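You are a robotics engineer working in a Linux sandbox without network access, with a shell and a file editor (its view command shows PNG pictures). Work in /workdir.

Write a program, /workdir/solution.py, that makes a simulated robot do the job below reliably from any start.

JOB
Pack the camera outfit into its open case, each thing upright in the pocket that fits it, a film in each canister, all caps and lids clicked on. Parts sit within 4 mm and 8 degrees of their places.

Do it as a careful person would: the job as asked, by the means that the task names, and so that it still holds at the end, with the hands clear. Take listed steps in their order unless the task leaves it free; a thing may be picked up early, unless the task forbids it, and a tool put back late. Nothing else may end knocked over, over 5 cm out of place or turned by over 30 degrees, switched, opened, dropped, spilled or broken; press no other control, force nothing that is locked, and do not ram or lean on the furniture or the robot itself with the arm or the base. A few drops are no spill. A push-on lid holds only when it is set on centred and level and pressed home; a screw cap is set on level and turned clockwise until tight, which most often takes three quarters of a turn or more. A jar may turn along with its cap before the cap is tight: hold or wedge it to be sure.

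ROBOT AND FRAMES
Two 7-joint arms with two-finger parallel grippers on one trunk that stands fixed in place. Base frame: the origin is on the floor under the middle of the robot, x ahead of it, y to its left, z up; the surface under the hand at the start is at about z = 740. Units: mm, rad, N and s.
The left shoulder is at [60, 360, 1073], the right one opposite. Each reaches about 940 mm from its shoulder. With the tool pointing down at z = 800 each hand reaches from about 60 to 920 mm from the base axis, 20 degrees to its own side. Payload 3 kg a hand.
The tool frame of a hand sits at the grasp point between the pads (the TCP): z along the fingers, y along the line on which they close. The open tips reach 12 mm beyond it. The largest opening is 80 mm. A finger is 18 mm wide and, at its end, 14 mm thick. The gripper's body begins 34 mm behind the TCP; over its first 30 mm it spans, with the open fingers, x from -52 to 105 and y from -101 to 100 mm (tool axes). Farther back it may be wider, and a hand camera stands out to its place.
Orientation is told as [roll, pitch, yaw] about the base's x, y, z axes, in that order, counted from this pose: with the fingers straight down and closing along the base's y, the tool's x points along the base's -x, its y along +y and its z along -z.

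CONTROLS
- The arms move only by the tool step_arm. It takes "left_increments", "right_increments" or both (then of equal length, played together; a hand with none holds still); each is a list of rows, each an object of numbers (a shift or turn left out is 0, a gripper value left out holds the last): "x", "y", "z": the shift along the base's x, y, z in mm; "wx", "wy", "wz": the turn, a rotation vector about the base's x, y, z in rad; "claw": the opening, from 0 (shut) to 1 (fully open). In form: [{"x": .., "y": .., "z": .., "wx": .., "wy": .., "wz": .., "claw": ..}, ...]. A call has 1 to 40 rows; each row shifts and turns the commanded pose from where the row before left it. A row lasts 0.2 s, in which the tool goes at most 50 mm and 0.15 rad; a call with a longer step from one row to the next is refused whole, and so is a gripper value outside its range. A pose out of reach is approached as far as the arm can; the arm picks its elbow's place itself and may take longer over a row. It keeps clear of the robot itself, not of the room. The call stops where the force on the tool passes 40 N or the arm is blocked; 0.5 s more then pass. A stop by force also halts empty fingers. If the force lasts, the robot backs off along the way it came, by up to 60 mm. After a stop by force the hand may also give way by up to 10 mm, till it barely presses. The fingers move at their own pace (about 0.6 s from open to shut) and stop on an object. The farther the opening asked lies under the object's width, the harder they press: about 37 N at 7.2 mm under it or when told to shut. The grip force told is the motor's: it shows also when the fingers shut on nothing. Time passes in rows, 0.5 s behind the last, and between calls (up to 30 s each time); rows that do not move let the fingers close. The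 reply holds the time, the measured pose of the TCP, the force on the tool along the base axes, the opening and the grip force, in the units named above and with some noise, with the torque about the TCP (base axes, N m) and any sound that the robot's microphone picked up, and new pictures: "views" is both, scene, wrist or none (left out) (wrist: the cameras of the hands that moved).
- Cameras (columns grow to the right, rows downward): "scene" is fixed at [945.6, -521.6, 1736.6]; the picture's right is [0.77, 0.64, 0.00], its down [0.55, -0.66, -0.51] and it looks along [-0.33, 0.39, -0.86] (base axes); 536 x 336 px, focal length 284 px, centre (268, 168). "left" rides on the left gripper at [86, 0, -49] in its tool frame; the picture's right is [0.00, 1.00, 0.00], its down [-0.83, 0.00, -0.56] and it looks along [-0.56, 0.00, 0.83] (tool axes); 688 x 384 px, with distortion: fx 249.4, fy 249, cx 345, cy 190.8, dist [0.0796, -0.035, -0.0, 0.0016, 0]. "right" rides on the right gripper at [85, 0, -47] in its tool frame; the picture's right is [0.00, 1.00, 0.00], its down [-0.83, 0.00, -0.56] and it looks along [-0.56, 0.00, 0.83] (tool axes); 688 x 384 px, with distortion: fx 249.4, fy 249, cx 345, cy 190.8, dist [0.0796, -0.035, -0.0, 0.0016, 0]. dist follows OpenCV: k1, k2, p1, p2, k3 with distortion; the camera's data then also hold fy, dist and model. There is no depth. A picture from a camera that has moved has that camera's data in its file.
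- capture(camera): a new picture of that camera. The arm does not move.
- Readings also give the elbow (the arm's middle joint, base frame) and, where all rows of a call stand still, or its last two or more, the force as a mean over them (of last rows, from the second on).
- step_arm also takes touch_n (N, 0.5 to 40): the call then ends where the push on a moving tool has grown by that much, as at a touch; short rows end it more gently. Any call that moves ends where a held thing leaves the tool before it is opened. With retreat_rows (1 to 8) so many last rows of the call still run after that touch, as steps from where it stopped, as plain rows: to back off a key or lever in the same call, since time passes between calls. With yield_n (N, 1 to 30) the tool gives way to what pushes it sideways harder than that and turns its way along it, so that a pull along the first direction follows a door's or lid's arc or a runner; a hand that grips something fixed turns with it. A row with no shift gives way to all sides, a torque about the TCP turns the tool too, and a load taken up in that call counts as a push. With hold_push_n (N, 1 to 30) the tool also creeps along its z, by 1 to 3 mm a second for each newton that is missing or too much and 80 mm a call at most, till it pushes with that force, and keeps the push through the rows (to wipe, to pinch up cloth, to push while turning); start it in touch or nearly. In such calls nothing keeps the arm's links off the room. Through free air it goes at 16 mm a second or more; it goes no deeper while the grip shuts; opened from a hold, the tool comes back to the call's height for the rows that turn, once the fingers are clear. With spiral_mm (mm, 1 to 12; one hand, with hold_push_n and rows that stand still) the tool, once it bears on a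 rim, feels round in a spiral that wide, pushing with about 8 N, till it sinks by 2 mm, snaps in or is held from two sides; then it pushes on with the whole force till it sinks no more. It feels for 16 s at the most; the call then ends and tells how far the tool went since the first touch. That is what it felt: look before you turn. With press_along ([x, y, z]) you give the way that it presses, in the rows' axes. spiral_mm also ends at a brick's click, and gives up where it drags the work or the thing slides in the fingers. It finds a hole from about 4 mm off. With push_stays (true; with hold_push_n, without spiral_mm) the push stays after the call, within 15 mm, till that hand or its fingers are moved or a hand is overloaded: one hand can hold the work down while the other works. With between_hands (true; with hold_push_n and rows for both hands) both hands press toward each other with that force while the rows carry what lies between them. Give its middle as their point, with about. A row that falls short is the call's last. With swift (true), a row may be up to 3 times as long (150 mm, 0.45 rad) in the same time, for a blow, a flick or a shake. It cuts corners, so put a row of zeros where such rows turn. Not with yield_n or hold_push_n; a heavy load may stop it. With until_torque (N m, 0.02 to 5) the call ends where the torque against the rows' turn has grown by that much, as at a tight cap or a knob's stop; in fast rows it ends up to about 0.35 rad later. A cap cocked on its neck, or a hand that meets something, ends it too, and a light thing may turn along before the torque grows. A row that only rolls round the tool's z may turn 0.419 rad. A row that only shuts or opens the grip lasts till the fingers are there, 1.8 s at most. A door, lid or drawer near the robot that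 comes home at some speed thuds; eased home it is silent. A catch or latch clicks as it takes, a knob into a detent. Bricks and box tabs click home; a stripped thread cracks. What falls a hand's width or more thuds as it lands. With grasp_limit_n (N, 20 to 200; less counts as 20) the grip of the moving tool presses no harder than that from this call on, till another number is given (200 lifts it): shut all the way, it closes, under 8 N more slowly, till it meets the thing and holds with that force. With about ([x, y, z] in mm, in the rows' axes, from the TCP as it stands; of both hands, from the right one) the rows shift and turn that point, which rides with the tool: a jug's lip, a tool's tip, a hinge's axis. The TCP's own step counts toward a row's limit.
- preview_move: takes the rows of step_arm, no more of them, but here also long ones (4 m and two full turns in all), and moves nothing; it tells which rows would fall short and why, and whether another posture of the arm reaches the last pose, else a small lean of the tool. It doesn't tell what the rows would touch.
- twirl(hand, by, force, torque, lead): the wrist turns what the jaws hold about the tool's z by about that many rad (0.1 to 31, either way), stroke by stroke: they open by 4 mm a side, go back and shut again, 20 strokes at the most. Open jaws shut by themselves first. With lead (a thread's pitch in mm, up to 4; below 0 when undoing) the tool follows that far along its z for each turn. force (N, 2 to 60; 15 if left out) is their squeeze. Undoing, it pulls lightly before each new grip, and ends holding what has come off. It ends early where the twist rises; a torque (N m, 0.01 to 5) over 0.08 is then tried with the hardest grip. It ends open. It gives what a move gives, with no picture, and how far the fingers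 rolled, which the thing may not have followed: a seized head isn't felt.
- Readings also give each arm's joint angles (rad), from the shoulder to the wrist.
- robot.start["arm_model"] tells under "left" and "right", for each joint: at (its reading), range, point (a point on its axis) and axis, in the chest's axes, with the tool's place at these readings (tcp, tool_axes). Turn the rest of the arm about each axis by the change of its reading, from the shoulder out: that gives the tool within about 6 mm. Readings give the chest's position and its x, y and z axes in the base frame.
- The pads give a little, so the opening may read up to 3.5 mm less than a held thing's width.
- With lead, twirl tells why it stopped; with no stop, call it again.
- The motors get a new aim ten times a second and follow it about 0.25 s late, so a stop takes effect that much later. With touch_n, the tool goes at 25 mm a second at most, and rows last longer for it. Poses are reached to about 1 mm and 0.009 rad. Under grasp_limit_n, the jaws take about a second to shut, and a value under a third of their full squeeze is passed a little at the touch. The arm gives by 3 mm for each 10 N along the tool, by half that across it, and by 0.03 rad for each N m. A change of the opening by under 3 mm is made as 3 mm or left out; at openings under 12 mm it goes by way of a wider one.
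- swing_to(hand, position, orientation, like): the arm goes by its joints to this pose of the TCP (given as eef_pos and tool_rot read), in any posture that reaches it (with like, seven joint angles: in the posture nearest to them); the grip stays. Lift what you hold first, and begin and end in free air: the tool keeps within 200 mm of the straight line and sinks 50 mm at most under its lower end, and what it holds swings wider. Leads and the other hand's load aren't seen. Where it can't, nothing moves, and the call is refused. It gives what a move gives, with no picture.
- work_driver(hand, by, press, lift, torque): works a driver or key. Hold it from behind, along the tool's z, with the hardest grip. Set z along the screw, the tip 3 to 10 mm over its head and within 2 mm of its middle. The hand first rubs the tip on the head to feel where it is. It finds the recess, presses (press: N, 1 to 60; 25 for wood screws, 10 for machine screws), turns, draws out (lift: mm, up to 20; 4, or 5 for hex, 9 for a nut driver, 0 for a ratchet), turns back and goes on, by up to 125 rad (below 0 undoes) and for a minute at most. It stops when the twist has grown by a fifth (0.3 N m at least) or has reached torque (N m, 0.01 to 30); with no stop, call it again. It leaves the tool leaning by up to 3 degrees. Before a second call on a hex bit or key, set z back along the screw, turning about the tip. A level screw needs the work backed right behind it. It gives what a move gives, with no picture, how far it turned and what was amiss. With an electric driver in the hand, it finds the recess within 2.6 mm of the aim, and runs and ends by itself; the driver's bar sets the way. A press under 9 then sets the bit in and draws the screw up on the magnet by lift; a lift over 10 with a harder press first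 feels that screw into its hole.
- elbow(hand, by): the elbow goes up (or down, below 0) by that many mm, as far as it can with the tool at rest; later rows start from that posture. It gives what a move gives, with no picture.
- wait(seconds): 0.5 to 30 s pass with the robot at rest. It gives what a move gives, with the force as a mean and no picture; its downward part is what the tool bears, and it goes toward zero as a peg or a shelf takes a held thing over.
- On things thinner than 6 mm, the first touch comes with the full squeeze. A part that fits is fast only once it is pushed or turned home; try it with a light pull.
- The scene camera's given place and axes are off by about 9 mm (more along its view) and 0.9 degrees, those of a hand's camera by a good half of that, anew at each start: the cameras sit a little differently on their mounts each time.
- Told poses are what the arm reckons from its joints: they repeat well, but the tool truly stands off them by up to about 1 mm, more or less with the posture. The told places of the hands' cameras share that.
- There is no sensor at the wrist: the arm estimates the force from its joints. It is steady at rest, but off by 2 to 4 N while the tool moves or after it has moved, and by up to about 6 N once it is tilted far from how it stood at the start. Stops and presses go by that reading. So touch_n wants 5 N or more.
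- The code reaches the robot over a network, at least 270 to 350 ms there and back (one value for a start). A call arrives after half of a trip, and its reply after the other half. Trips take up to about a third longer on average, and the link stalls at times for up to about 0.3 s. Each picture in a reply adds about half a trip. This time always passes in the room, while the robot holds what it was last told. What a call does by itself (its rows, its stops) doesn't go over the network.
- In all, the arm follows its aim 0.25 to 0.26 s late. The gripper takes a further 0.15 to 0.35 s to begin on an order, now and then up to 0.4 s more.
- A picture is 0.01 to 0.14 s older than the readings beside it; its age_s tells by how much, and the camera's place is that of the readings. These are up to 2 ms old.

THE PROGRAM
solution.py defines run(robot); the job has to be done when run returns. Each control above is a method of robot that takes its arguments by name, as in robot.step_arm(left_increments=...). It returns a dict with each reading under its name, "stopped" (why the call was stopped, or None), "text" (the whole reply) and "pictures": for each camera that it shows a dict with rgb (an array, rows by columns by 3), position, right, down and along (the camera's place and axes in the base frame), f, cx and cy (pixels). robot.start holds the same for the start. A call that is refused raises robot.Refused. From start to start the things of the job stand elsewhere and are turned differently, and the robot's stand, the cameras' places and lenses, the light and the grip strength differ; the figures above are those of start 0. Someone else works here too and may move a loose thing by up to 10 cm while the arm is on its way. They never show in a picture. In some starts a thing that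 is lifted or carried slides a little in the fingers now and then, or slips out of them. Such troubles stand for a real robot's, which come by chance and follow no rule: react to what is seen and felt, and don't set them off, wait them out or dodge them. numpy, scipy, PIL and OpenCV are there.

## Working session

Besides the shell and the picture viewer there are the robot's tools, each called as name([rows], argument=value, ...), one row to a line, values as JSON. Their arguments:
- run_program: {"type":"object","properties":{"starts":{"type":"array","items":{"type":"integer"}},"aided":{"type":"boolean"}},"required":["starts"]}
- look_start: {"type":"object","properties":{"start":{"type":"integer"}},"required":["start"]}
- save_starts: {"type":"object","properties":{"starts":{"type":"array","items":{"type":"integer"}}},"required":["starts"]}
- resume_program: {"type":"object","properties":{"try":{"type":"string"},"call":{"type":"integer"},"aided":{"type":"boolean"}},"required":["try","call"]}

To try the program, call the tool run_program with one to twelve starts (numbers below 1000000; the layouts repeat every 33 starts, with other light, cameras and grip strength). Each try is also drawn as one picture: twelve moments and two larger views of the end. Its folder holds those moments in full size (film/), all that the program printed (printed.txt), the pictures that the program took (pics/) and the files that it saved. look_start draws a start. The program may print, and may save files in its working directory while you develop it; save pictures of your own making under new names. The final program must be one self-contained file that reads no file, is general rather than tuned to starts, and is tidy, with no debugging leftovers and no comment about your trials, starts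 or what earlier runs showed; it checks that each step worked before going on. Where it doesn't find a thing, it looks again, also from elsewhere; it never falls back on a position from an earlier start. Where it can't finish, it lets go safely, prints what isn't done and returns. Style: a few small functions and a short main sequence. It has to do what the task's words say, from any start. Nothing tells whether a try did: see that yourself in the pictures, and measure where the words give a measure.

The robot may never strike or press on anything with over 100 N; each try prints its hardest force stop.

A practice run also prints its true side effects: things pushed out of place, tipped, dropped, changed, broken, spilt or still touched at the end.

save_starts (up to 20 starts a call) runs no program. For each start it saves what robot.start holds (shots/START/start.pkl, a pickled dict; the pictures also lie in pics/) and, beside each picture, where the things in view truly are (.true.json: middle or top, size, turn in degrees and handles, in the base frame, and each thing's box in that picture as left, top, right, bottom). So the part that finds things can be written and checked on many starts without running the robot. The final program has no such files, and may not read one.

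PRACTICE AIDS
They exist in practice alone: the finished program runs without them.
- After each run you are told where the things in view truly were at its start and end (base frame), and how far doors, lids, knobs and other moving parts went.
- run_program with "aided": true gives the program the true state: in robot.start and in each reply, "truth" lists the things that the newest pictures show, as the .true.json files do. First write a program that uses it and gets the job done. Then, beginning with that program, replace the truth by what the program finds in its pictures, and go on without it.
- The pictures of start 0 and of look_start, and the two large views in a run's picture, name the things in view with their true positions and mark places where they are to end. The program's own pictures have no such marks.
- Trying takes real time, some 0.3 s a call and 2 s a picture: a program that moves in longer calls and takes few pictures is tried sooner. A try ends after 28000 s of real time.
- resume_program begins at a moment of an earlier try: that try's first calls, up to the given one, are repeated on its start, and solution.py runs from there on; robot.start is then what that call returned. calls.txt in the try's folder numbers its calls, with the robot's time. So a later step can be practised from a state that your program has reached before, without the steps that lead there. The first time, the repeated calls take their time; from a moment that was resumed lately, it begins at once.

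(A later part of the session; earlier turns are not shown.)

View /workdir/view/a.png

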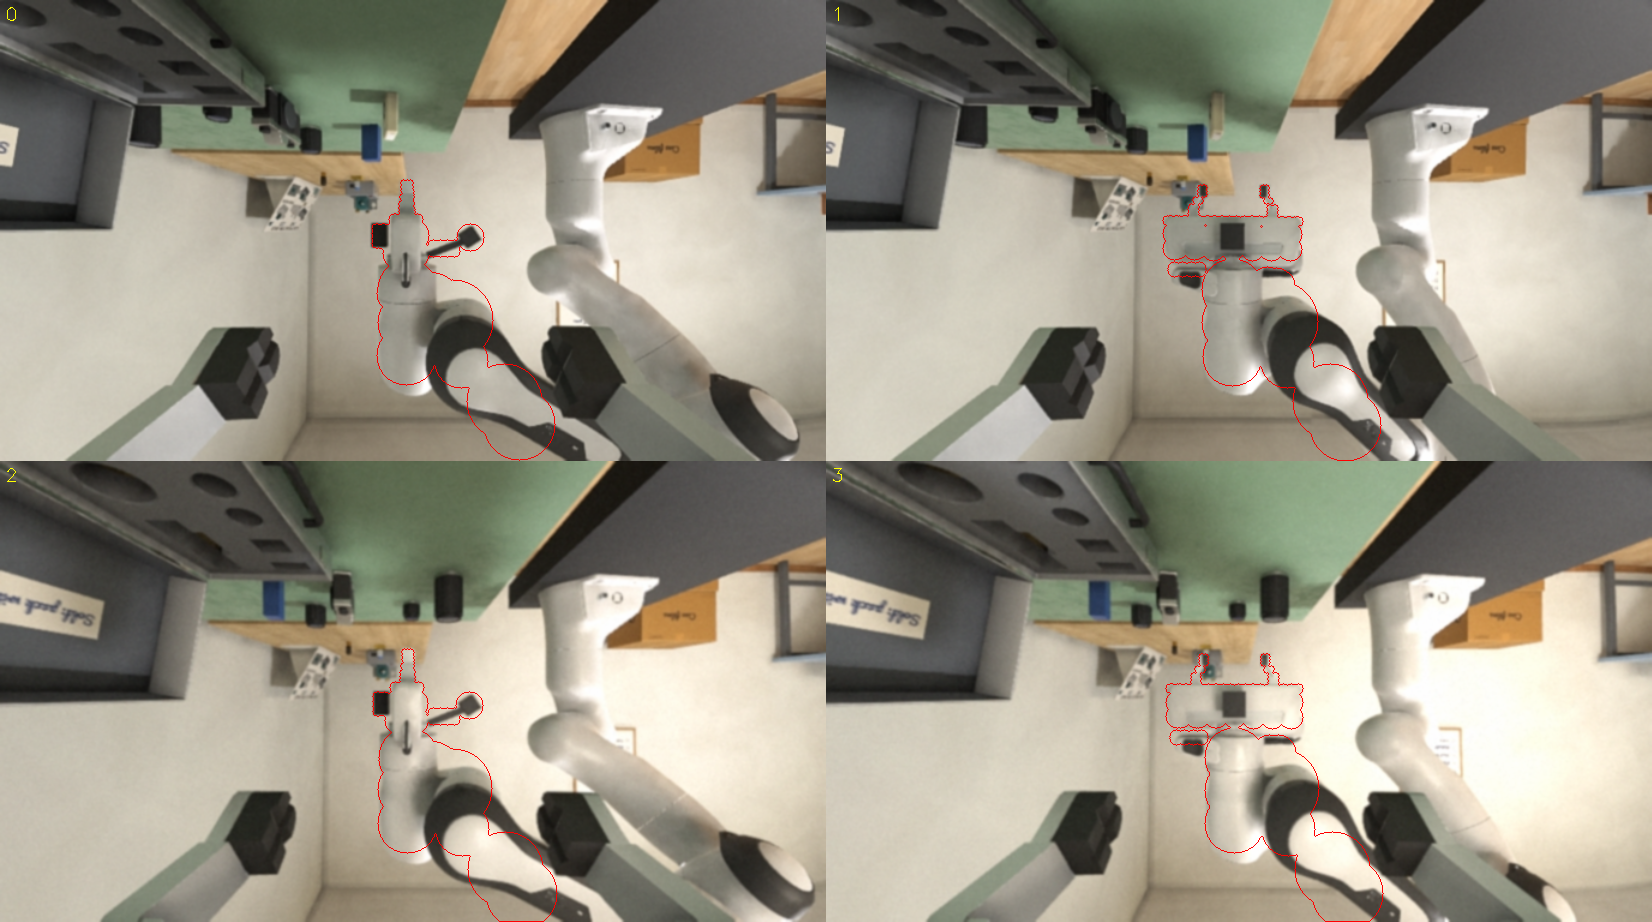

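```bash
cd /workdir; ls; wc -l src/*.py; cat src/a_shapes.py
```

```text
ba.py
build.sh
cases.pkl
cases.py
collect.py
dev_collect.py
dev_head.py
exlib.py
geo.py
hs.py
kin.py
mont.py
pics
reach.py
rect.py
runs
sheet.py
shots
sol.py
solution.py
src
start0
survey.py
tb.py
tc.py
td.py
to.py
ts.py
tv.py
view
x_a.npy
  172 src/a_shapes.py
  158 src/b_vision.py
   82 src/c_find.py
   90 src/d_plan.py
   67 src/e_arm.py
   37 src/f_world.py
  606 total
"""Packs the camera outfit into its open case.

The hand cameras are calibrated on the case's pockets and the table is surveyed for the known shapes.
Then one thing after the other is measured from close by, carried along a clear path and seated by touch.
Lengths are in mm and angles in rad. A pose is [x, y, z, roll, pitch, yaw] in the base frame.
"""
import itertools
from collections import namedtuple
from dataclasses import dataclass, field

import cv2
import numpy as np
from scipy import ndimage
from scipy.optimize import least_squares
from scipy.sparse.csgraph import dijkstra
from scipy.spatial.transform import Rotation

# ---------------------------------------------------------------- geometry

Block = namedtuple("Block", "centre half radius axes")


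def pose_of(x=0.0, y=0.0, z=0.0, pitch=0.0, yaw=0.0):
    return np.array([x, y, z, 0.0, pitch, yaw])


def axes_of(pose):
    return Rotation.from_euler("xyz", pose[..., 3:]).as_matrix()


def to_base(pose, points):
    return points @ axes_of(pose).T + pose[:3]


def unit(vectors):
    return vectors / (np.linalg.norm(vectors, axis=-1, keepdims=True) + 1e-12)


def wrap(angle):
    return (angle + np.pi) % (2 * np.pi) - np.pi


def box(xs, ys, zs, radius=0.0):
    """A block between the given bounds; radius rounds its upright edges."""
    bounds = np.array([xs, ys, zs], float)
    return Block(bounds.mean(1), np.ptp(bounds, axis=1) / 2, radius, np.eye(3))


def drum(diameter, low, high):
    r = diameter / 2
    return box((-r, r), (-r, r), (low, high), r)


def placed(blocks, pose):
    return [Block(to_base(pose, b.centre), b.half, b.radius, axes_of(pose) @ b.axes) for b in blocks]


def distance(points, blocks):
    """Signed distance from each point to the nearest block."""
    nearest = np.full(points.shape[:-1], np.inf)
    for b in blocks:
        x, y, z = np.moveaxis(np.abs((points - b.centre) @ b.axes) - b.half + [b.radius, b.radius, 0], -1, 0)
        side = np.hypot(x.clip(0), y.clip(0)) + np.maximum(x, y).clip(None, 0) - b.radius
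        nearest = np.minimum(nearest, np.hypot(side.clip(0), z.clip(0)) + np.maximum(side, z).clip(None, 0))
    return nearest


def corners(block):
    angles = np.arange(32) * np.pi / 16 + np.pi / 32
    ring = np.c_[np.cos(angles), np.sin(angles)]
    ring = np.unique(np.sign(ring) * (block.half[:2] - block.radius) + ring * block.radius, axis=0)
    points = [(x, y, z) for x, y in ring for z in (-block.half[2], block.half[2])]
    return np.array(points) @ block.axes.T + block.centre


def beads(block, size):
    """Rows of [x, y, z, radius]: small balls that stand for the block in tests of clearance."""
    r = min(size, block.half.min())
    grid = np.array(list(itertools.product(*[np.linspace(r - h, h - r, int(np.ceil((h - r) / (0.8 * r))) + 1) for h in block.half])))
    core = block.half[:2] - max(block.radius, r)
    out = grid[:, :2] - grid[:, :2].clip(-core, core)
    grid[:, :2] -= out - unit(out) * np.linalg.norm(out, axis=1, keepdims=True).clip(0, max(block.radius - r, 0))
    return np.c_[grid @ block.axes.T + block.centre, np.full(len(grid), r)]


# ---------------------------------------------------------------- the outfit and its case

TABLE, FOAM, FLOOR = 740.0, 40.0, 12.0  # the foam's top and the pockets' floors are told from the table


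@dataclass(eq=False)
class Kind:
    name: str
    size: tuple
    look: list  # blocks whose hull is what shows against the mat
    grips: tuple  # heights at which to grip it; 0 is as low as the fingers go
    extras: tuple = ()  # blocks that jut out of it


def bevelled(x, y, low, high, bevel):
    cut = 0.6 * bevel
    return [box((-x, x), (-y, y), (low + cut, high - cut), bevel), box((cut - x, x - cut), (cut - y, y - cut), (low, high), bevel - cut)]


def lens(name, width, height, grips):
    return Kind(name, (width, width, height), [drum(width - 0.6, 8, height - 8.5), drum(width - 8.5, 8, height)], grips)


def cap(name, width):
    return Kind(name, (width, width, 12), [drum(width - 0.5, 0.6, 11.5)], (0,))


CAMERA = Kind("camera", (128, 34, 68), bevelled(63.5, 16.5, 2.4, 69, 3.8), (59, 62),
              (box((-15, 39), (-29, 0), (4, 58)), box((-8, 32), (-16, 16), (60, 86)), box((-58, 58), (-9, 9), (60, 77))))
METER = Kind("light meter", (22, 52, 72), bevelled(11, 26, 0, 72, 4), (57, 64))
FLASH = Kind("flash unit", (32, 40, 82), bevelled(15.8, 19.6, 0.5, 81.2, 3.2), (66, 74))
CANISTER = Kind("canister", (33, 33, 53), [drum(33, 1, 53)], (46,))
FILM = Kind("film", (24, 24, 42), [drum(23.5, 2.5, 41.5), drum(11, 3, 46.5)], (45, 38))
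LID = Kind("canister lid", (39, 39, 10), [drum(38, 0.5, 9.5)], (0,))
LENSES = [lens("short lens", 45, 44, (42, 32)), lens("medium lens", 52, 60, (47,)), lens("long lens", 58, 88, (68, 76))]
CAPS = [cap("small lens cap", 45), cap("medium lens cap", 52), cap("large lens cap", 58)]

# Pockets as (thing, x, y, yaw) in the frame of the case, whose lid stands open on its +x side.
POCKETS = [(CANISTER, -48, -82, 0), (CANISTER, -48, -32, 0), (CANISTER, -48, 18, 0),
           (LENSES[0], -48, -136, 0), (LENSES[1], 44, -125, 0), (LENSES[2], 44, -36, 0),
           (CAMERA, 50, 88, -np.pi / 2), (FLASH, -48, 80, np.pi / 2), (METER, -48, 140, np.pi / 2)]
CAMERA_POCKET = [(-65, -18), (-16, -18), (-16, -30), (40, -30), (40, -18), (65, -18), (65, 18), (-65, 18)]
CHAMFER = 2.2

LID_POSE = pose_of(103, 0, 53, pitch=0.169)
CASE_BULK = [box((-98, 100), (-174, 174), (0, 52)), box((-127, -98), (-50, 50), (15, 45)),
             *placed([box((0, 64), (-174, 174), (0, 197))], LID_POSE)]
CASE_PARTS = [box((-98, 100), (-174, 174), (0, FOAM)), CASE_BULK[1],
              *[box(xs, (-174, 174), (0, 52)) for xs in ((-100, -94), (94, 104))],
              *[box((-98, 100), ys, (0, 52)) for ys in ((-175, -170), (170, 175))],
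              *placed([box((52, 64), (-174, 174), (0, 197)), box((0, 64), (-174, 174), (192, 197)),
                       box((0, 64), (-174, 174), (0, 5)), box((0, 64), (-175, -170), (0, 197)),
                       box((0, 64), (170, 175), (0, 197))], LID_POSE)]


def is_round(kind):
    return kind.size[0] == kind.size[1]


def parts(kind):
    x, y, height = kind.size
    return [box((-x / 2, x / 2), (-y / 2, y / 2), (0, height), x / 2 * is_round(kind)), *kind.extras]


def pocket_rim(kind, x, y, yaw):
    """The corners of a pocket's mouth, anticlockwise; a round one's lie at the foot of its chamfer."""
    a, b = np.array(kind.size[:2]) / 2 + 1
    if is_round(kind):
        rim = [(a * np.cos(t), a * np.sin(t)) for t in np.arange(36) * np.pi / 18]
    else:
        rim = CAMERA_POCKET if kind is CAMERA else [(-a, -b), (a, -b), (a, b), (-a, b)]
    return to_base(pose_of(x, y, FOAM - CHAMFER * is_round(kind), yaw=yaw), np.c_[rim, np.zeros(len(rim))])


@dataclass(eq=False)
class Thing:
    kind: Kind
    pose: np.ndarray  # of the middle of its foot

    def blocks(self):
        return placed(parts(self.kind), self.pose)


def blocks_of(things):
    return [block for thing in things for block in thing.blocks()]
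```

```bash
cd /workdir; cat src/b_vision.py src/c_find.py
```

```text
# ---------------------------------------------------------------- pictures


def fingers(opening):
    """Both fingers in the frame of the hand's pose, whose z points back to the wrist and whose -x to the camera."""
    steps = [(9, 0, 14, -12, 7), (10, 5, 20, 7, 17), (11, 11, 27, 17, 36)]
    return [box((-x, x), (side * (opening / 2 + near), side * (opening / 2 + far)), (low, high))
            for side in (-1, 1) for x, near, far, low, high in steps]


class View:
    """A picture and its camera. The mount, a shift and a turn, corrects the camera's told place."""

    def __init__(self, picture, mount, tool=None, opening=0.0):
        self.told = np.array(picture["position"], float), np.array([picture[k] for k in ("right", "down", "along")]).T
        self.mount, self.tool, self.opening = mount, tool, opening
        self.lens = np.array([[picture["f"], 0, picture["cx"] - 0.5], [0, picture.get("fy", picture["f"]), picture["cy"] - 0.5], [0, 0, 1]])
        self.dist = np.array(picture.get("dist", np.zeros(5)), float)
        self.rgb = cv2.GaussianBlur(picture["rgb"].astype(np.float32), (0, 0), 0.7)
        red, green, self.blue = cv2.split(self.rgb)
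        self.green = green - np.maximum(red, self.blue)
        share = self.green / (green + 15)
        self.solid = np.clip(1.6 - 2.4 * share / max(np.percentile(share, 92), 0.12), 0, 1)  # 0 on the green mat
        self.free = np.ones(self.green.shape, np.float32)

    def frame(self):
        origin, axes = self.told
        return origin + axes @ self.mount[:3], axes @ Rotation.from_rotvec(self.mount[3:] / 100).as_matrix()

    def flat(self, points):
        """Undistorted picture coordinates; what is far out of view is kept from folding back into it."""
        origin, axes = self.frame()
        local = (points - origin) @ axes
        return local[..., :2] / np.maximum(local[..., 2:], np.linalg.norm(local[..., :2], axis=-1, keepdims=True) / 1.7)

    def project(self, points):
        x, y = np.moveaxis(self.flat(points), -1, 0)
        k1, k2, p1, p2, k3 = self.dist
        r2 = x * x + y * y
        gain = 1 + r2 * (k1 + r2 * (k2 + r2 * k3)) + 2 * p1 * y + 2 * p2 * x
        return np.stack([x * gain + p2 * r2, y * gain + p1 * r2], -1) * self.lens.diagonal()[:2] + self.lens[:2, 2]

    def mask(self, blocks):
        """Marks the pixels in which neither these blocks nor the fingers show."""
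        origin, axes = self.frame()
        height, width = self.green.shape
        pixels = np.mgrid[:width:2, :height:2].T.reshape(-1, 1, 2) + 0.5
        rays = np.c_[cv2.undistortPoints(pixels, self.lens, self.dist)[:, 0], np.ones(len(pixels))] @ axes.T
        hit = np.zeros(len(rays), bool)
        for b in blocks + placed(fingers(self.opening), self.tool):
            start, way = (origin - b.centre) @ b.axes, rays @ b.axes + 1e-9
            middle, span = -start / way, (b.half + 2) / np.abs(way)
            hit |= (middle - span).max(1).clip(0) < (middle + span).min(1)
        self.free = cv2.resize(np.float32(~hit).reshape(height // 2, -1), (width, height))
        self.free[:4] = self.free[-4:] = self.free[:, :4] = self.free[:, -4:] = 0
        return self


def sample(image, pixels, order=1):
    return ndimage.map_coordinates(image, [pixels[..., 1], pixels[..., 0]], order=order, prefilter=False)


def along(loop, spacing):
    """Probes round a closed line: pairs of a point and one a little farther on."""
    steps = np.roll(loop, -1, 0) - loop
    ends = np.cumsum(np.linalg.norm(steps, axis=1))
    marks = np.arange(spacing / 2, ends[-1], spacing)
    side = np.searchsorted(ends, marks)
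    ways = unit(steps[side])
    points = loop[side] + steps[side] - ways * (ends[side] - marks)[:, None]
    return np.stack([points, points + ways / 2])


def across(view, probes):
    """The probes' pixels and the outward normals there."""
    pixels, ahead = view.project(probes)
    return pixels, unit(ahead - pixels)[..., ::-1] * [-1, 1]


def silhouette(view, kind, pose, spacing=3.0):
    """Probes, in the thing's own frame, on its outline as this view sees it."""
    points = np.vstack([corners(b) for b in kind.look])
    hull = cv2.convexHull(np.float32(view.flat(to_base(pose, points))), clockwise=True, returnPoints=False)
    return along(points[hull[:, 0]], spacing)


def find_edges(view, image, probes, radius):
    """Where the image rises most steeply across each probe: which were found, their pixels and their normals."""
    pixels, normals = across(view, probes)
    steps = np.arange(-radius - 0.5, radius + 0.6, 0.25)
    line = pixels[:, None] + normals[:, None] * steps[:, None]
    slope = ndimage.gaussian_filter1d(sample(image, line), 2, order=1) * 4
    peak = slope[:, 1:-1].argmax(1) + 1
    before, best, after = (slope[np.arange(len(peak)), peak + k] for k in (-1, 0, 1))
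    shift = steps[peak] + (before - after) / np.minimum(before - 2 * best + after, -1e-6) / 8
    seen = sample(view.free, line).min(1) > 0.99
    found = seen & (best > 1.0) & (best >= np.maximum(before, after))
    return seen, found, pixels + normals * np.where(found, shift, 0)[:, None], normals


def fit_edges(pose, free, outlines, radii, mounts=(), doubt=30.0):
    """Moves the free parts of a pose, and any mounts, till the outlines lie on the pictures' edges.

    outlines(pose) yields (view, image, probes). Returns the pose and how many of the visible probes agree, of how many.
    """
    pose, n = pose.copy(), len(free)
    first = np.r_[pose[free], np.zeros(6 * len(mounts))]
    scale = np.r_[np.array([1, 1, 0.1, 0.02, 0.02, 0.02])[free] * doubt, np.tile([10, 10, 10, 1, 1, 1], len(mounts))]

    def misses(values):
        pose[free] = values[:n]
        for mount, part in zip(mounts, values[n:].reshape(-1, 6)):
            mount[:] = part
        gaps = [((view.project(to_base(pose, points)) - edges) * normals).sum(1) for view, points, edges, normals in matches]
        return np.concatenate(gaps + [(values - first) / scale])

    values = np.r_[pose[free], np.ravel(mounts)]
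    for radius in radii:
        matches, visible = [], 0
        for view, image, probes in outlines(pose):
            seen, found, edges, normals = find_edges(view, image, to_base(pose, probes), radius)
            matches.append((view, probes[0, found], edges[found], normals[found]))
            visible += seen.sum()
        values = least_squares(misses, values, loss="cauchy", f_scale=radius / 5, x_scale=scale, max_nfev=8).x
        gaps = misses(values)[:-len(values)]
    return pose, (np.abs(gaps) < 1.0).sum(), visible


# ---------------------------------------------------------------- finding the case


def spot_case(views, pockets):
    """The rough pose of the case: where the pattern of its pockets shows best in a picture laid flat."""
    template = np.ones((89, 165), np.float32)
    for pocket in pockets:
        cv2.fillPoly(template, [np.int32((pocket_rim(*pocket)[:, 1::-1] + [164, 88]) / 2 + 0.5)], 0)
    grid = np.moveaxis(np.mgrid[350:1000:2, -560:560:2, :1], 0, -1)[:, :, 0] + [0, 0, TABLE + FOAM]
    found = []
    for view, yaw in itertools.product(views, np.arange(-0.2, 0.21, 0.05)):
        turned = cv2.warpAffine(template, cv2.getRotationMatrix2D((82, 44), np.degrees(yaw), 1), (165, 89), borderValue=1)
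        scores = cv2.matchTemplate(sample(view.blue, view.project(grid)), turned, cv2.TM_CCOEFF_NORMED)
        _, score, _, (column, row) = cv2.minMaxLoc(scores)
        found.append((score, pose_of(*grid[row + 44, column + 82, :2], TABLE, yaw=yaw)))
    return max(found, key=lambda f: f[0])


def pocket_outlines(views, pockets):
    """For fit_edges: the mouths of these pockets, without the part of a round one that hides its chamfer."""
    def outlines(pose):
        for view, pocket in itertools.product(views, pockets):
            probes = along(pocket_rim(*pocket), 4.0)
            point, ahead = to_base(pose, probes)
            sight = view.frame()[0] - point
            steep = (sight * np.cross(unit(ahead - point), [0, 0, 1])).sum(1) < 0.7 * sight[:, 2]
            yield view, view.blue, probes[:, steep | (not is_round(pocket[0]))]
    return outlines


# ---------------------------------------------------------------- finding the loose things


def nearest_views(views, point, count):
    clear = [v for v in views if sample(v.free, v.project(point[None]))[0] > 0.5]
    return sorted(clear, key=lambda v: np.linalg.norm(v.frame()[0] - point))[:count]


def contrast(views, kind, pose, shifts=np.zeros((1, 3))):
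    """For each shift of the pose: how well the outline parts something from the mat, from -1 to 1."""
    total, weight = 0.0, 10.0
    for view in views:
        probes = to_base(pose, silhouette(view, kind, pose, 6.0))
        pixels, normals = view.project(probes[0] + shifts[:, None]), across(view, probes)[1]
        inside, outside = pixels - 3 * normals, pixels + 2 * normals
        free = sample(view.free, outside, 0)
        total += (free * (sample(view.solid, inside) - sample(view.solid, outside))).sum(1)
        weight += free.sum(1)
    return total / weight


def measure(views, thing, radii):
    """The thing with its outline fitted to the views, and the share of the outline that agrees."""
    def outlines(pose):
        return [(view, view.green, silhouette(view, thing.kind, pose)) for view in views]
    pose, agree, visible = fit_edges(thing.pose, [0, 1] if is_round(thing.kind) else [0, 1, 5], outlines, radii)
    return Thing(thing.kind, pose), agree / (visible + 10)


def facing(views, thing):
    """Turns the camera the right way round: it has a black knob on one side of its middle and the bright prism on the other."""
    spots = to_base(thing.pose, np.array([(x, y, 75) for x in (-25, 25) for y in (-4, 0, 4)]))
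    knob, prism = sum(np.log(sample(v.blue, v.project(spots)) + 10) for v in views).reshape(2, -1).sum(1)
    return Thing(thing.kind, thing.pose + pose_of(yaw=np.pi * (thing.kind is CAMERA and knob > prism)))


def footprints(views, table):
    """Where something stands on the mat: the grid, the marked cells, and the mat's outline."""
    grid = np.moveaxis(np.mgrid[180:1150:3, -780:780:3, :1], 0, -1)[:, :, 0] + [0, 0, table + 6]
    solid, seen = 0.0, 0.0
    for view in views:
        pixels = view.project(grid)
        free = sample(view.free, pixels, 0) / np.linalg.norm(grid - view.frame()[0], axis=2) ** 2
        solid, seen = solid + free * sample(view.solid, pixels), seen + free
    labels, _ = ndimage.label(ndimage.binary_opening(solid < 0.3 * seen, iterations=3))
    mat = cv2.convexHull(np.argwhere(labels == np.bincount(labels[labels > 0]).argmax())[:, ::-1].astype(np.int32))
    on_mat = ndimage.binary_erosion(cv2.fillConvexPoly(np.zeros(seen.shape), mat, 1), iterations=3)
    return grid - [0, 0, 6], on_mat & (solid > 0.65 * seen), on_mat


def guesses(views, kinds, grid, marked):
    """Yields (score, thing): the best places for each kind on each footprint."""
    depth = ndimage.distance_transform_edt(marked) * 3
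    labels, count = ndimage.label(depth > 6)
    for label, kind in itertools.product(range(1, count + 1), kinds):
        spots = grid[(labels == label) & (depth > 0.3 * min(kind.size[:2]))]
        for _ in range(3):
            if not len(spots):
                break
            middle = spots.mean(0)
            near = nearest_views(views, middle + [0, 0, 6], 6)
            yaws = [0.0] if is_round(kind) else np.arange(0, np.pi, 0.12 if kind is CAMERA else 0.26)
            scores = np.array([contrast(near, kind, pose_of(*middle, yaw=yaw), spots - middle) for yaw in yaws]).reshape(len(yaws), -1)
            turn, spot = np.unravel_index(scores.argmax(), scores.shape)
            if scores.max() < 0.25:
                break
            thing, share = measure(near, Thing(kind, pose_of(*spots[spot], yaw=yaws[turn])), [4, 4, 4])
            yield share, facing(near, thing)
            spots = spots[distance(spots, thing.blocks()) > 8]


def pick_out(found, wanted, known):
    """The best guesses that do not overlap each other or a known thing, as many of each kind as are wanted."""
    wanted, things = list(wanted), []
    for score, thing in sorted(found, key=lambda f: -f[0]):
        core = to_base(thing.pose, beads(parts(thing.kind)[0], 8)[:, :3])
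        if score > 0.3 and thing.kind in wanted and distance(core, blocks_of(things + known)).min() > 2:
            wanted.remove(thing.kind)
            things.append(thing)
    return things
```

```bash
cd /workdir; cat src/d_plan.py src/e_arm.py src/f_world.py; cat dev_head.py dev_collect.py build.sh
```

```text
# ---------------------------------------------------------------- reach, clearance and paths

SIDES = {"left": 1, "right": -1}
HAND = np.vstack([beads(block, size) for block, size in [
    (box((-21, 21), (-102, 102), (35, 49)), 7), (box((-28, 28), (-103, 103), (44, 102)), 18),  # palm
    (box((-10, 10), (40, 98), (104, 127)), 10), (box((-38, 38), (-92, -30), (112, 160)), 24),  # cable and its socket
    (box((29, 53), (-17, 17), (47, 84)), 7), (box((-115, -73), (-21, 21), (46, 88)), 21),  # block and camera
    (box((-80, -30), (-9, 9), (70, 98)), 9), (drum(92, 100, 290), 46)]])  # stalk and last link


def hand_beads(opening, held=()):
    return np.vstack([HAND] + [beads(b, 4.5) for b in fingers(opening)] + [beads(b, 8) for b in held])


def posture(side, poses):
    """With the elbow up: whether the arm reaches each pose, its last joint's angle, and beads for wrist and forearm."""
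    shoulder, axes = np.array([60, 360 * SIDES[side], 1073]), axes_of(poses)
    back, ahead = axes[..., 2], axes[..., 0]
    centre = poses[:, :3] + 207 * back
    inward = unit(shoulder - centre - back * ((shoulder - centre) * back).sum(1, keepdims=True))
    wrist = centre + 88 * inward
    span, home = np.linalg.norm(shoulder - wrist, axis=1), unit(shoulder - wrist)
    lateral = unit(np.cross(home, [0, 0, 1]))
    bend = np.arccos(np.clip((span ** 2 + 47620) / (785.6 * span), -1, 1))[:, None] + 0.21
    forearm = home * np.cos(bend) + np.cross(lateral, home) * np.sin(bend)
    flex = np.arctan2((forearm * inward).sum(1), (forearm * back).sum(1))
    heading = np.arctan2(-home[:, 1], -home[:, 0]) - poses[:, 5]
    twist = np.arctan2((np.cross(inward, ahead) * back).sum(1), -(inward * ahead).sum(1))
    twist = -SIDES[side] * (heading + wrap(twist - heading))
    reached = (span < 717.5) & (span > 280) & (flex > -0.35) & (twist > -3.5) & (twist < 1.85)
    bulge = unit(np.cross(inward, back))
    links = [np.c_[wrist + f * forearm + b * bulge, np.full(len(poses), r)]
             for f, b, r in ((0, 0, 68), (0, 70, 72), (70, 75, 55), (140, 70, 55), (210, 0, 72), (280, 0, 72))]
    return reached, twist, np.stack(links, 1)


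def clearance(side, poses, hand, blocks):
    """The least gap between the arm and the blocks at each pose; -inf where it is out of reach."""
    reached, _, links = posture(side, poses)
    gaps = np.full(len(poses), -np.inf)
    if reached.any():
        poses, links = poses[reached], links[reached]
        points = np.concatenate([hand[:, :3] @ axes_of(poses).transpose(0, 2, 1) + poses[:, None, :3], links[..., :3]], 1)
        radii = np.r_[hand[:, 3], links[0, :, 3]]
        low, high = (points - radii[:, None]).min((0, 1)), (points + radii[:, None]).max((0, 1))
        near = [b for b in blocks if (np.abs(b.centre - (low + high) / 2) < np.abs(b.axes) @ b.half + (high - low) / 2 + 20).all()]
        gaps[reached] = (distance(points, near) - radii).min(1).clip(None, 20)
    return gaps


def length(shift):
    """How far the hand's parts move in such a change of pose."""
    return np.linalg.norm(shift[..., :3], axis=-1) + 110 * np.linalg.norm(shift[..., 3:], axis=-1)


def route(side, start, goal, hand, blocks):
    """Waypoints of a short, low and clear path from start to goal, or None."""
    ends = [start, goal] + [p + pose_of(x, 0, z) for p in (start, goal) for x in (0, -50) for z in (20, 45, 75, 115, 170, 250)]
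    ys = np.arange(min(start[1], goal[1]) - 140, max(start[1], goal[1]) + 180, 90)
    vias = [np.r_[x, y, z, p[3:]] for p in (start, goal) for x in range(420, 830, 100) for y in ys for z in TABLE + np.array([130, 190, 290])]
    nodes = np.array(ends + vias)
    least = np.minimum(clearance(side, nodes[:2], hand, blocks), 2) - 1

    def clear(poses):
        margin = (least + 0.2 * length(poses[:, None] - nodes[:2])).min(1).clip(None, 14)
        return clearance(side, poses, hand, blocks) > margin

    keep = np.r_[True, True, clear(nodes[2:])]
    count, nodes = keep[:len(ends)].sum(), nodes[keep]
    height = (nodes[:, 2] + nodes[:, 2, None]) / 2 - TABLE
    cost = length(nodes - nodes[:, None]) * (1 + height / 400) + 30
    cost[count:, count:] = 0
    passed = set()
    for _ in range(500):
        before = dijkstra(cost, indices=1, return_predecessors=True)[1]
        if before[0] < 0:
            return None
        path = [0]
        while path[-1] != 1:
            path.append(before[path[-1]])
        for a, b in set(zip(path, path[1:])) - passed:
            if clear(np.linspace(nodes[a], nodes[b], int(length(nodes[a] - nodes[b]) / 10) + 3)[1:-1]).all():
                passed.add((a, b))
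            else:
                cost[a, b] = cost[b, a] = 0
        if passed.issuperset(zip(path, path[1:])):
            return nodes[path[1:]]
    return None


# ---------------------------------------------------------------- the arms


class Setback(Exception):
    """A step that did not work; the job goes on from a fresh look."""


class Arm:
    def __init__(self, robot, side):
        self.robot, self.side, self.mount = robot, side, np.zeros(6)
        self.opening, self.held = 80.0, ()
        self.aim, self.moves = pose_of(yaw=0.0), 0
        self.note(robot.start)

    def note(self, reply, disturbed=False):
        """Takes in a reply. The commanded pose is reckoned as a mean of the readings since it was last disturbed."""
        self.reply, self.width = reply, reply[f"{self.side}_width"]
        self.pose = np.r_[reply[f"{self.side}_eef_pos"], reply[f"{self.side}_tool_rot"]]
        self.pose[5] = self.aim[5] + wrap(self.pose[5] - self.aim[5])
        self.moves = 1 if disturbed or reply["stopped"] or length(self.pose - self.aim) > 5 else self.moves + 1
        self.aim = self.aim + (self.pose - self.aim) / self.moves

    def rows(self, goal, count):
        poses, self.aim = np.linspace(self.aim, goal, count + 1), np.array(goal)
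        turns = Rotation.from_matrix(axes_of(poses[1:]) @ axes_of(poses[:-1]).transpose(0, 2, 1)).as_rotvec()
        return [dict(zip(("x", "y", "z", "wx", "wy", "wz"), row)) for row in np.c_[np.diff(poses[:, :3], axis=0), turns].tolist()]

    def step(self, rows, **options):
        self.note(self.robot.step_arm(**{f"{self.side}_increments": rows}, **options), "hold_push_n" in options)

    def move(self, goal, pace=None, **options):
        """Goes straight to the pose, by pace mm a row; tells whether it got there."""
        shift = goal - self.aim
        pace = pace or (20 if self.held else 45)
        count = int(max(np.linalg.norm(shift[:3]) / pace, np.linalg.norm(shift[3:]) / (0.08 if self.held else 0.14))) + 1
        for part in np.linspace(self.aim, goal, (count + 39) // 40 + 1)[1:]:
            self.step(self.rows(part, min(count, 40)), **options)
            if self.reply["stopped"]:
                return False
        return length(self.pose - goal) < 8

    def travel(self, goal, blocks):
        path = route(self.side, self.aim, goal, hand_beads(max(self.opening, self.width), self.held), blocks)
        if path is None or not all(self.move(pose) for pose in path):
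            raise Setback(f"the {self.side} hand did not get to {goal[:3].round()}")

    def jaws(self, opening):
        self.opening = opening
        self.step([{"claw": opening / 80}])

    def look(self):
        return View(self.robot.capture(camera=self.side)["pictures"][self.side], self.mount, self.pose, self.width)

    def tour(self, poses, blocks):
        """Pictures from those of the poses that are in reach and clear."""
        views = []
        for pose in np.array(poses)[clearance(self.side, np.array(poses), hand_beads(self.opening), blocks) > 8]:
            self.travel(pose, blocks)
            views.append(self.look())
        return views

    def park(self, blocks):
        rest = pose_of(340, 520 * SIDES[self.side], TABLE + 320)
        if length(self.pose - rest) > 10:
            self.travel(rest, blocks)


# ---------------------------------------------------------------- what is where

UNSEEN = box((150, 1200), (-800, 800), (TABLE, TABLE + 100))  # the room that things not yet found may take up
SURVEY = [(470, 150, 0.2, 0), (470, 450, 0.2, 0), (690, 480, 0.3, 0), (690, 230, 0.3, 0), (750, 480, 0.3, -1.6),
          (900, 500, 0.6, -3.0), (900, 220, 0.6, -3.3), (860, 30, 0.6, -3.5), (560, 350, 0.3, -3.1)]  # x, y, pitch, yaw; left hand


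def find_case(robot, arms):
    """The rough pose of the case, from the first pictures or else from other places."""
    score, case = spot_case([View(robot.start["pictures"][a.side], a.mount) for a in arms], POCKETS)
    for arm, y in itertools.product(arms, (200, 400)):
        if score < 0.45:
            score, case = spot_case(arm.tour([pose_of(560, y * SIDES[arm.side], TABLE + 330)], [UNSEEN]), POCKETS)
    if score < 0.45:
        raise Setback("the case was not found")
    return case


def calibrate(arm, case):
    """Finds the hand camera's true mount and the case's exact pose from pictures of the pockets."""
    s = SIDES[arm.side]
    stands = [(-20, 0, 220, 0, 0), (-30, 50, 145, 0.45, 0), (-30, -50, 145, 0.45, 0), (-60, 0, 160, -0.3, 0),
              (-30, 0, 160, 0, s), (-30, 0, 160, 0, -1.1 * s), (-30, 0, 160, 0.3, -2 * s)]
    views = arm.tour([case + pose_of(*stand) for stand in stands], placed(CASE_PARTS, case) + [UNSEEN])
    views = [view.mask([]) for view in views]
    case = spot_case(views[:1], POCKETS)[1]
    case, agree, visible = fit_edges(case, [0, 1, 2, 5], pocket_outlines(views, POCKETS), [14, 12, 9, 7, 5, 4, 3, 2], [arm.mount])
    if agree < 0.6 * visible:
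        raise Setback(f"the {arm.side} camera could not be calibrated")
    return case, views


def survey(arm, blocks):
    s = SIDES[arm.side]
    return arm.tour([pose_of(x, y * s, TABLE + 285, pitch, yaw * s) for x, y, pitch, yaw in SURVEY], blocks)




# ================================================================ practice wrapper
import pickle, time, traceback
LOG = []
_out = open("trace.txt", "w")


def say(*a):
    print(*a, file=_out, flush=True)


class Spy:
    def __init__(self, robot):
        self.r, self.start, self.Refused, self.last, self.n = robot, robot.start, robot.Refused, robot.start, 0
        LOG.append(dict(robot.start, tag="start", hand="left"))
        self.tag = ""

    def __getattr__(self, name):
        def call(**k):
            d = getattr(self.r, name)(**k); self.n += 1
            if name == "capture":
                LOG.append({**self.last, **d, "tag": self.tag, "hand": k["camera"], "n": self.n}); say(self.n, "capture", k["camera"], "log", len(LOG) - 1)
            elif "time_s" in d:
                self.last = d
                for h in ("left", "right"):
                    if h + "_increments" in k:
                        rows = k[h + "_increments"]; opt = {a: b for a, b in k.items() if "incre" not in a}
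                        extra = [l for l in d["text"].split("\n") if not l.startswith(("time_s", "left", "right", "chest", "stopped"))]
                        say(self.n, d["time_s"], h[0], len(rows), opt or "", "claw" if "claw" in rows[0] else "", d[h + "_eef_pos"], d[h + "_tool_rot"], "F", d[h + "_wrist_force"], "w", d[h + "_width"], "q", np.round(d[h + "_joint angles"], 2).tolist(), d["stopped"] or "", extra or "")
            return d
        return call


def dump():
    for d in LOG:
        for p in d.get("pictures", {}).values():
            p["rgb"] = cv2.imencode(".png", p["rgb"])[1]
    pickle.dump(LOG, open("log.pkl", "wb"))


def run(robot):
    robot = Spy(robot)
    try:
        arms = [Arm(robot, s) for s in SIDES]
        case = find_case(robot, arms)
        blocks = placed(CASE_PARTS, case) + [UNSEEN]
        arms[1].park(blocks)
        for arm in arms:
            robot.tag = "case"
            case, views = calibrate(arm, case); say(case, arm.mount, len(views))
            robot.tag = "survey"
            survey(arm, blocks)
            arm.park(blocks)
        if SHAPE:
            robot.tag = "hand"
            arms[1].move(pose_of(420, -330, 1050))
            arms[1].move(np.array([420, -250, 1020, 0, -.97, 1.57]))
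            for yaw in (0, -1.57):
                arms[0].move(pose_of(430, 120, 930, yaw=yaw)); robot.capture(camera="right")
    except Exception:
        print(traceback.format_exc()[-600:])
    dump()
cat src/[a-z]_*.py > sol.py
```

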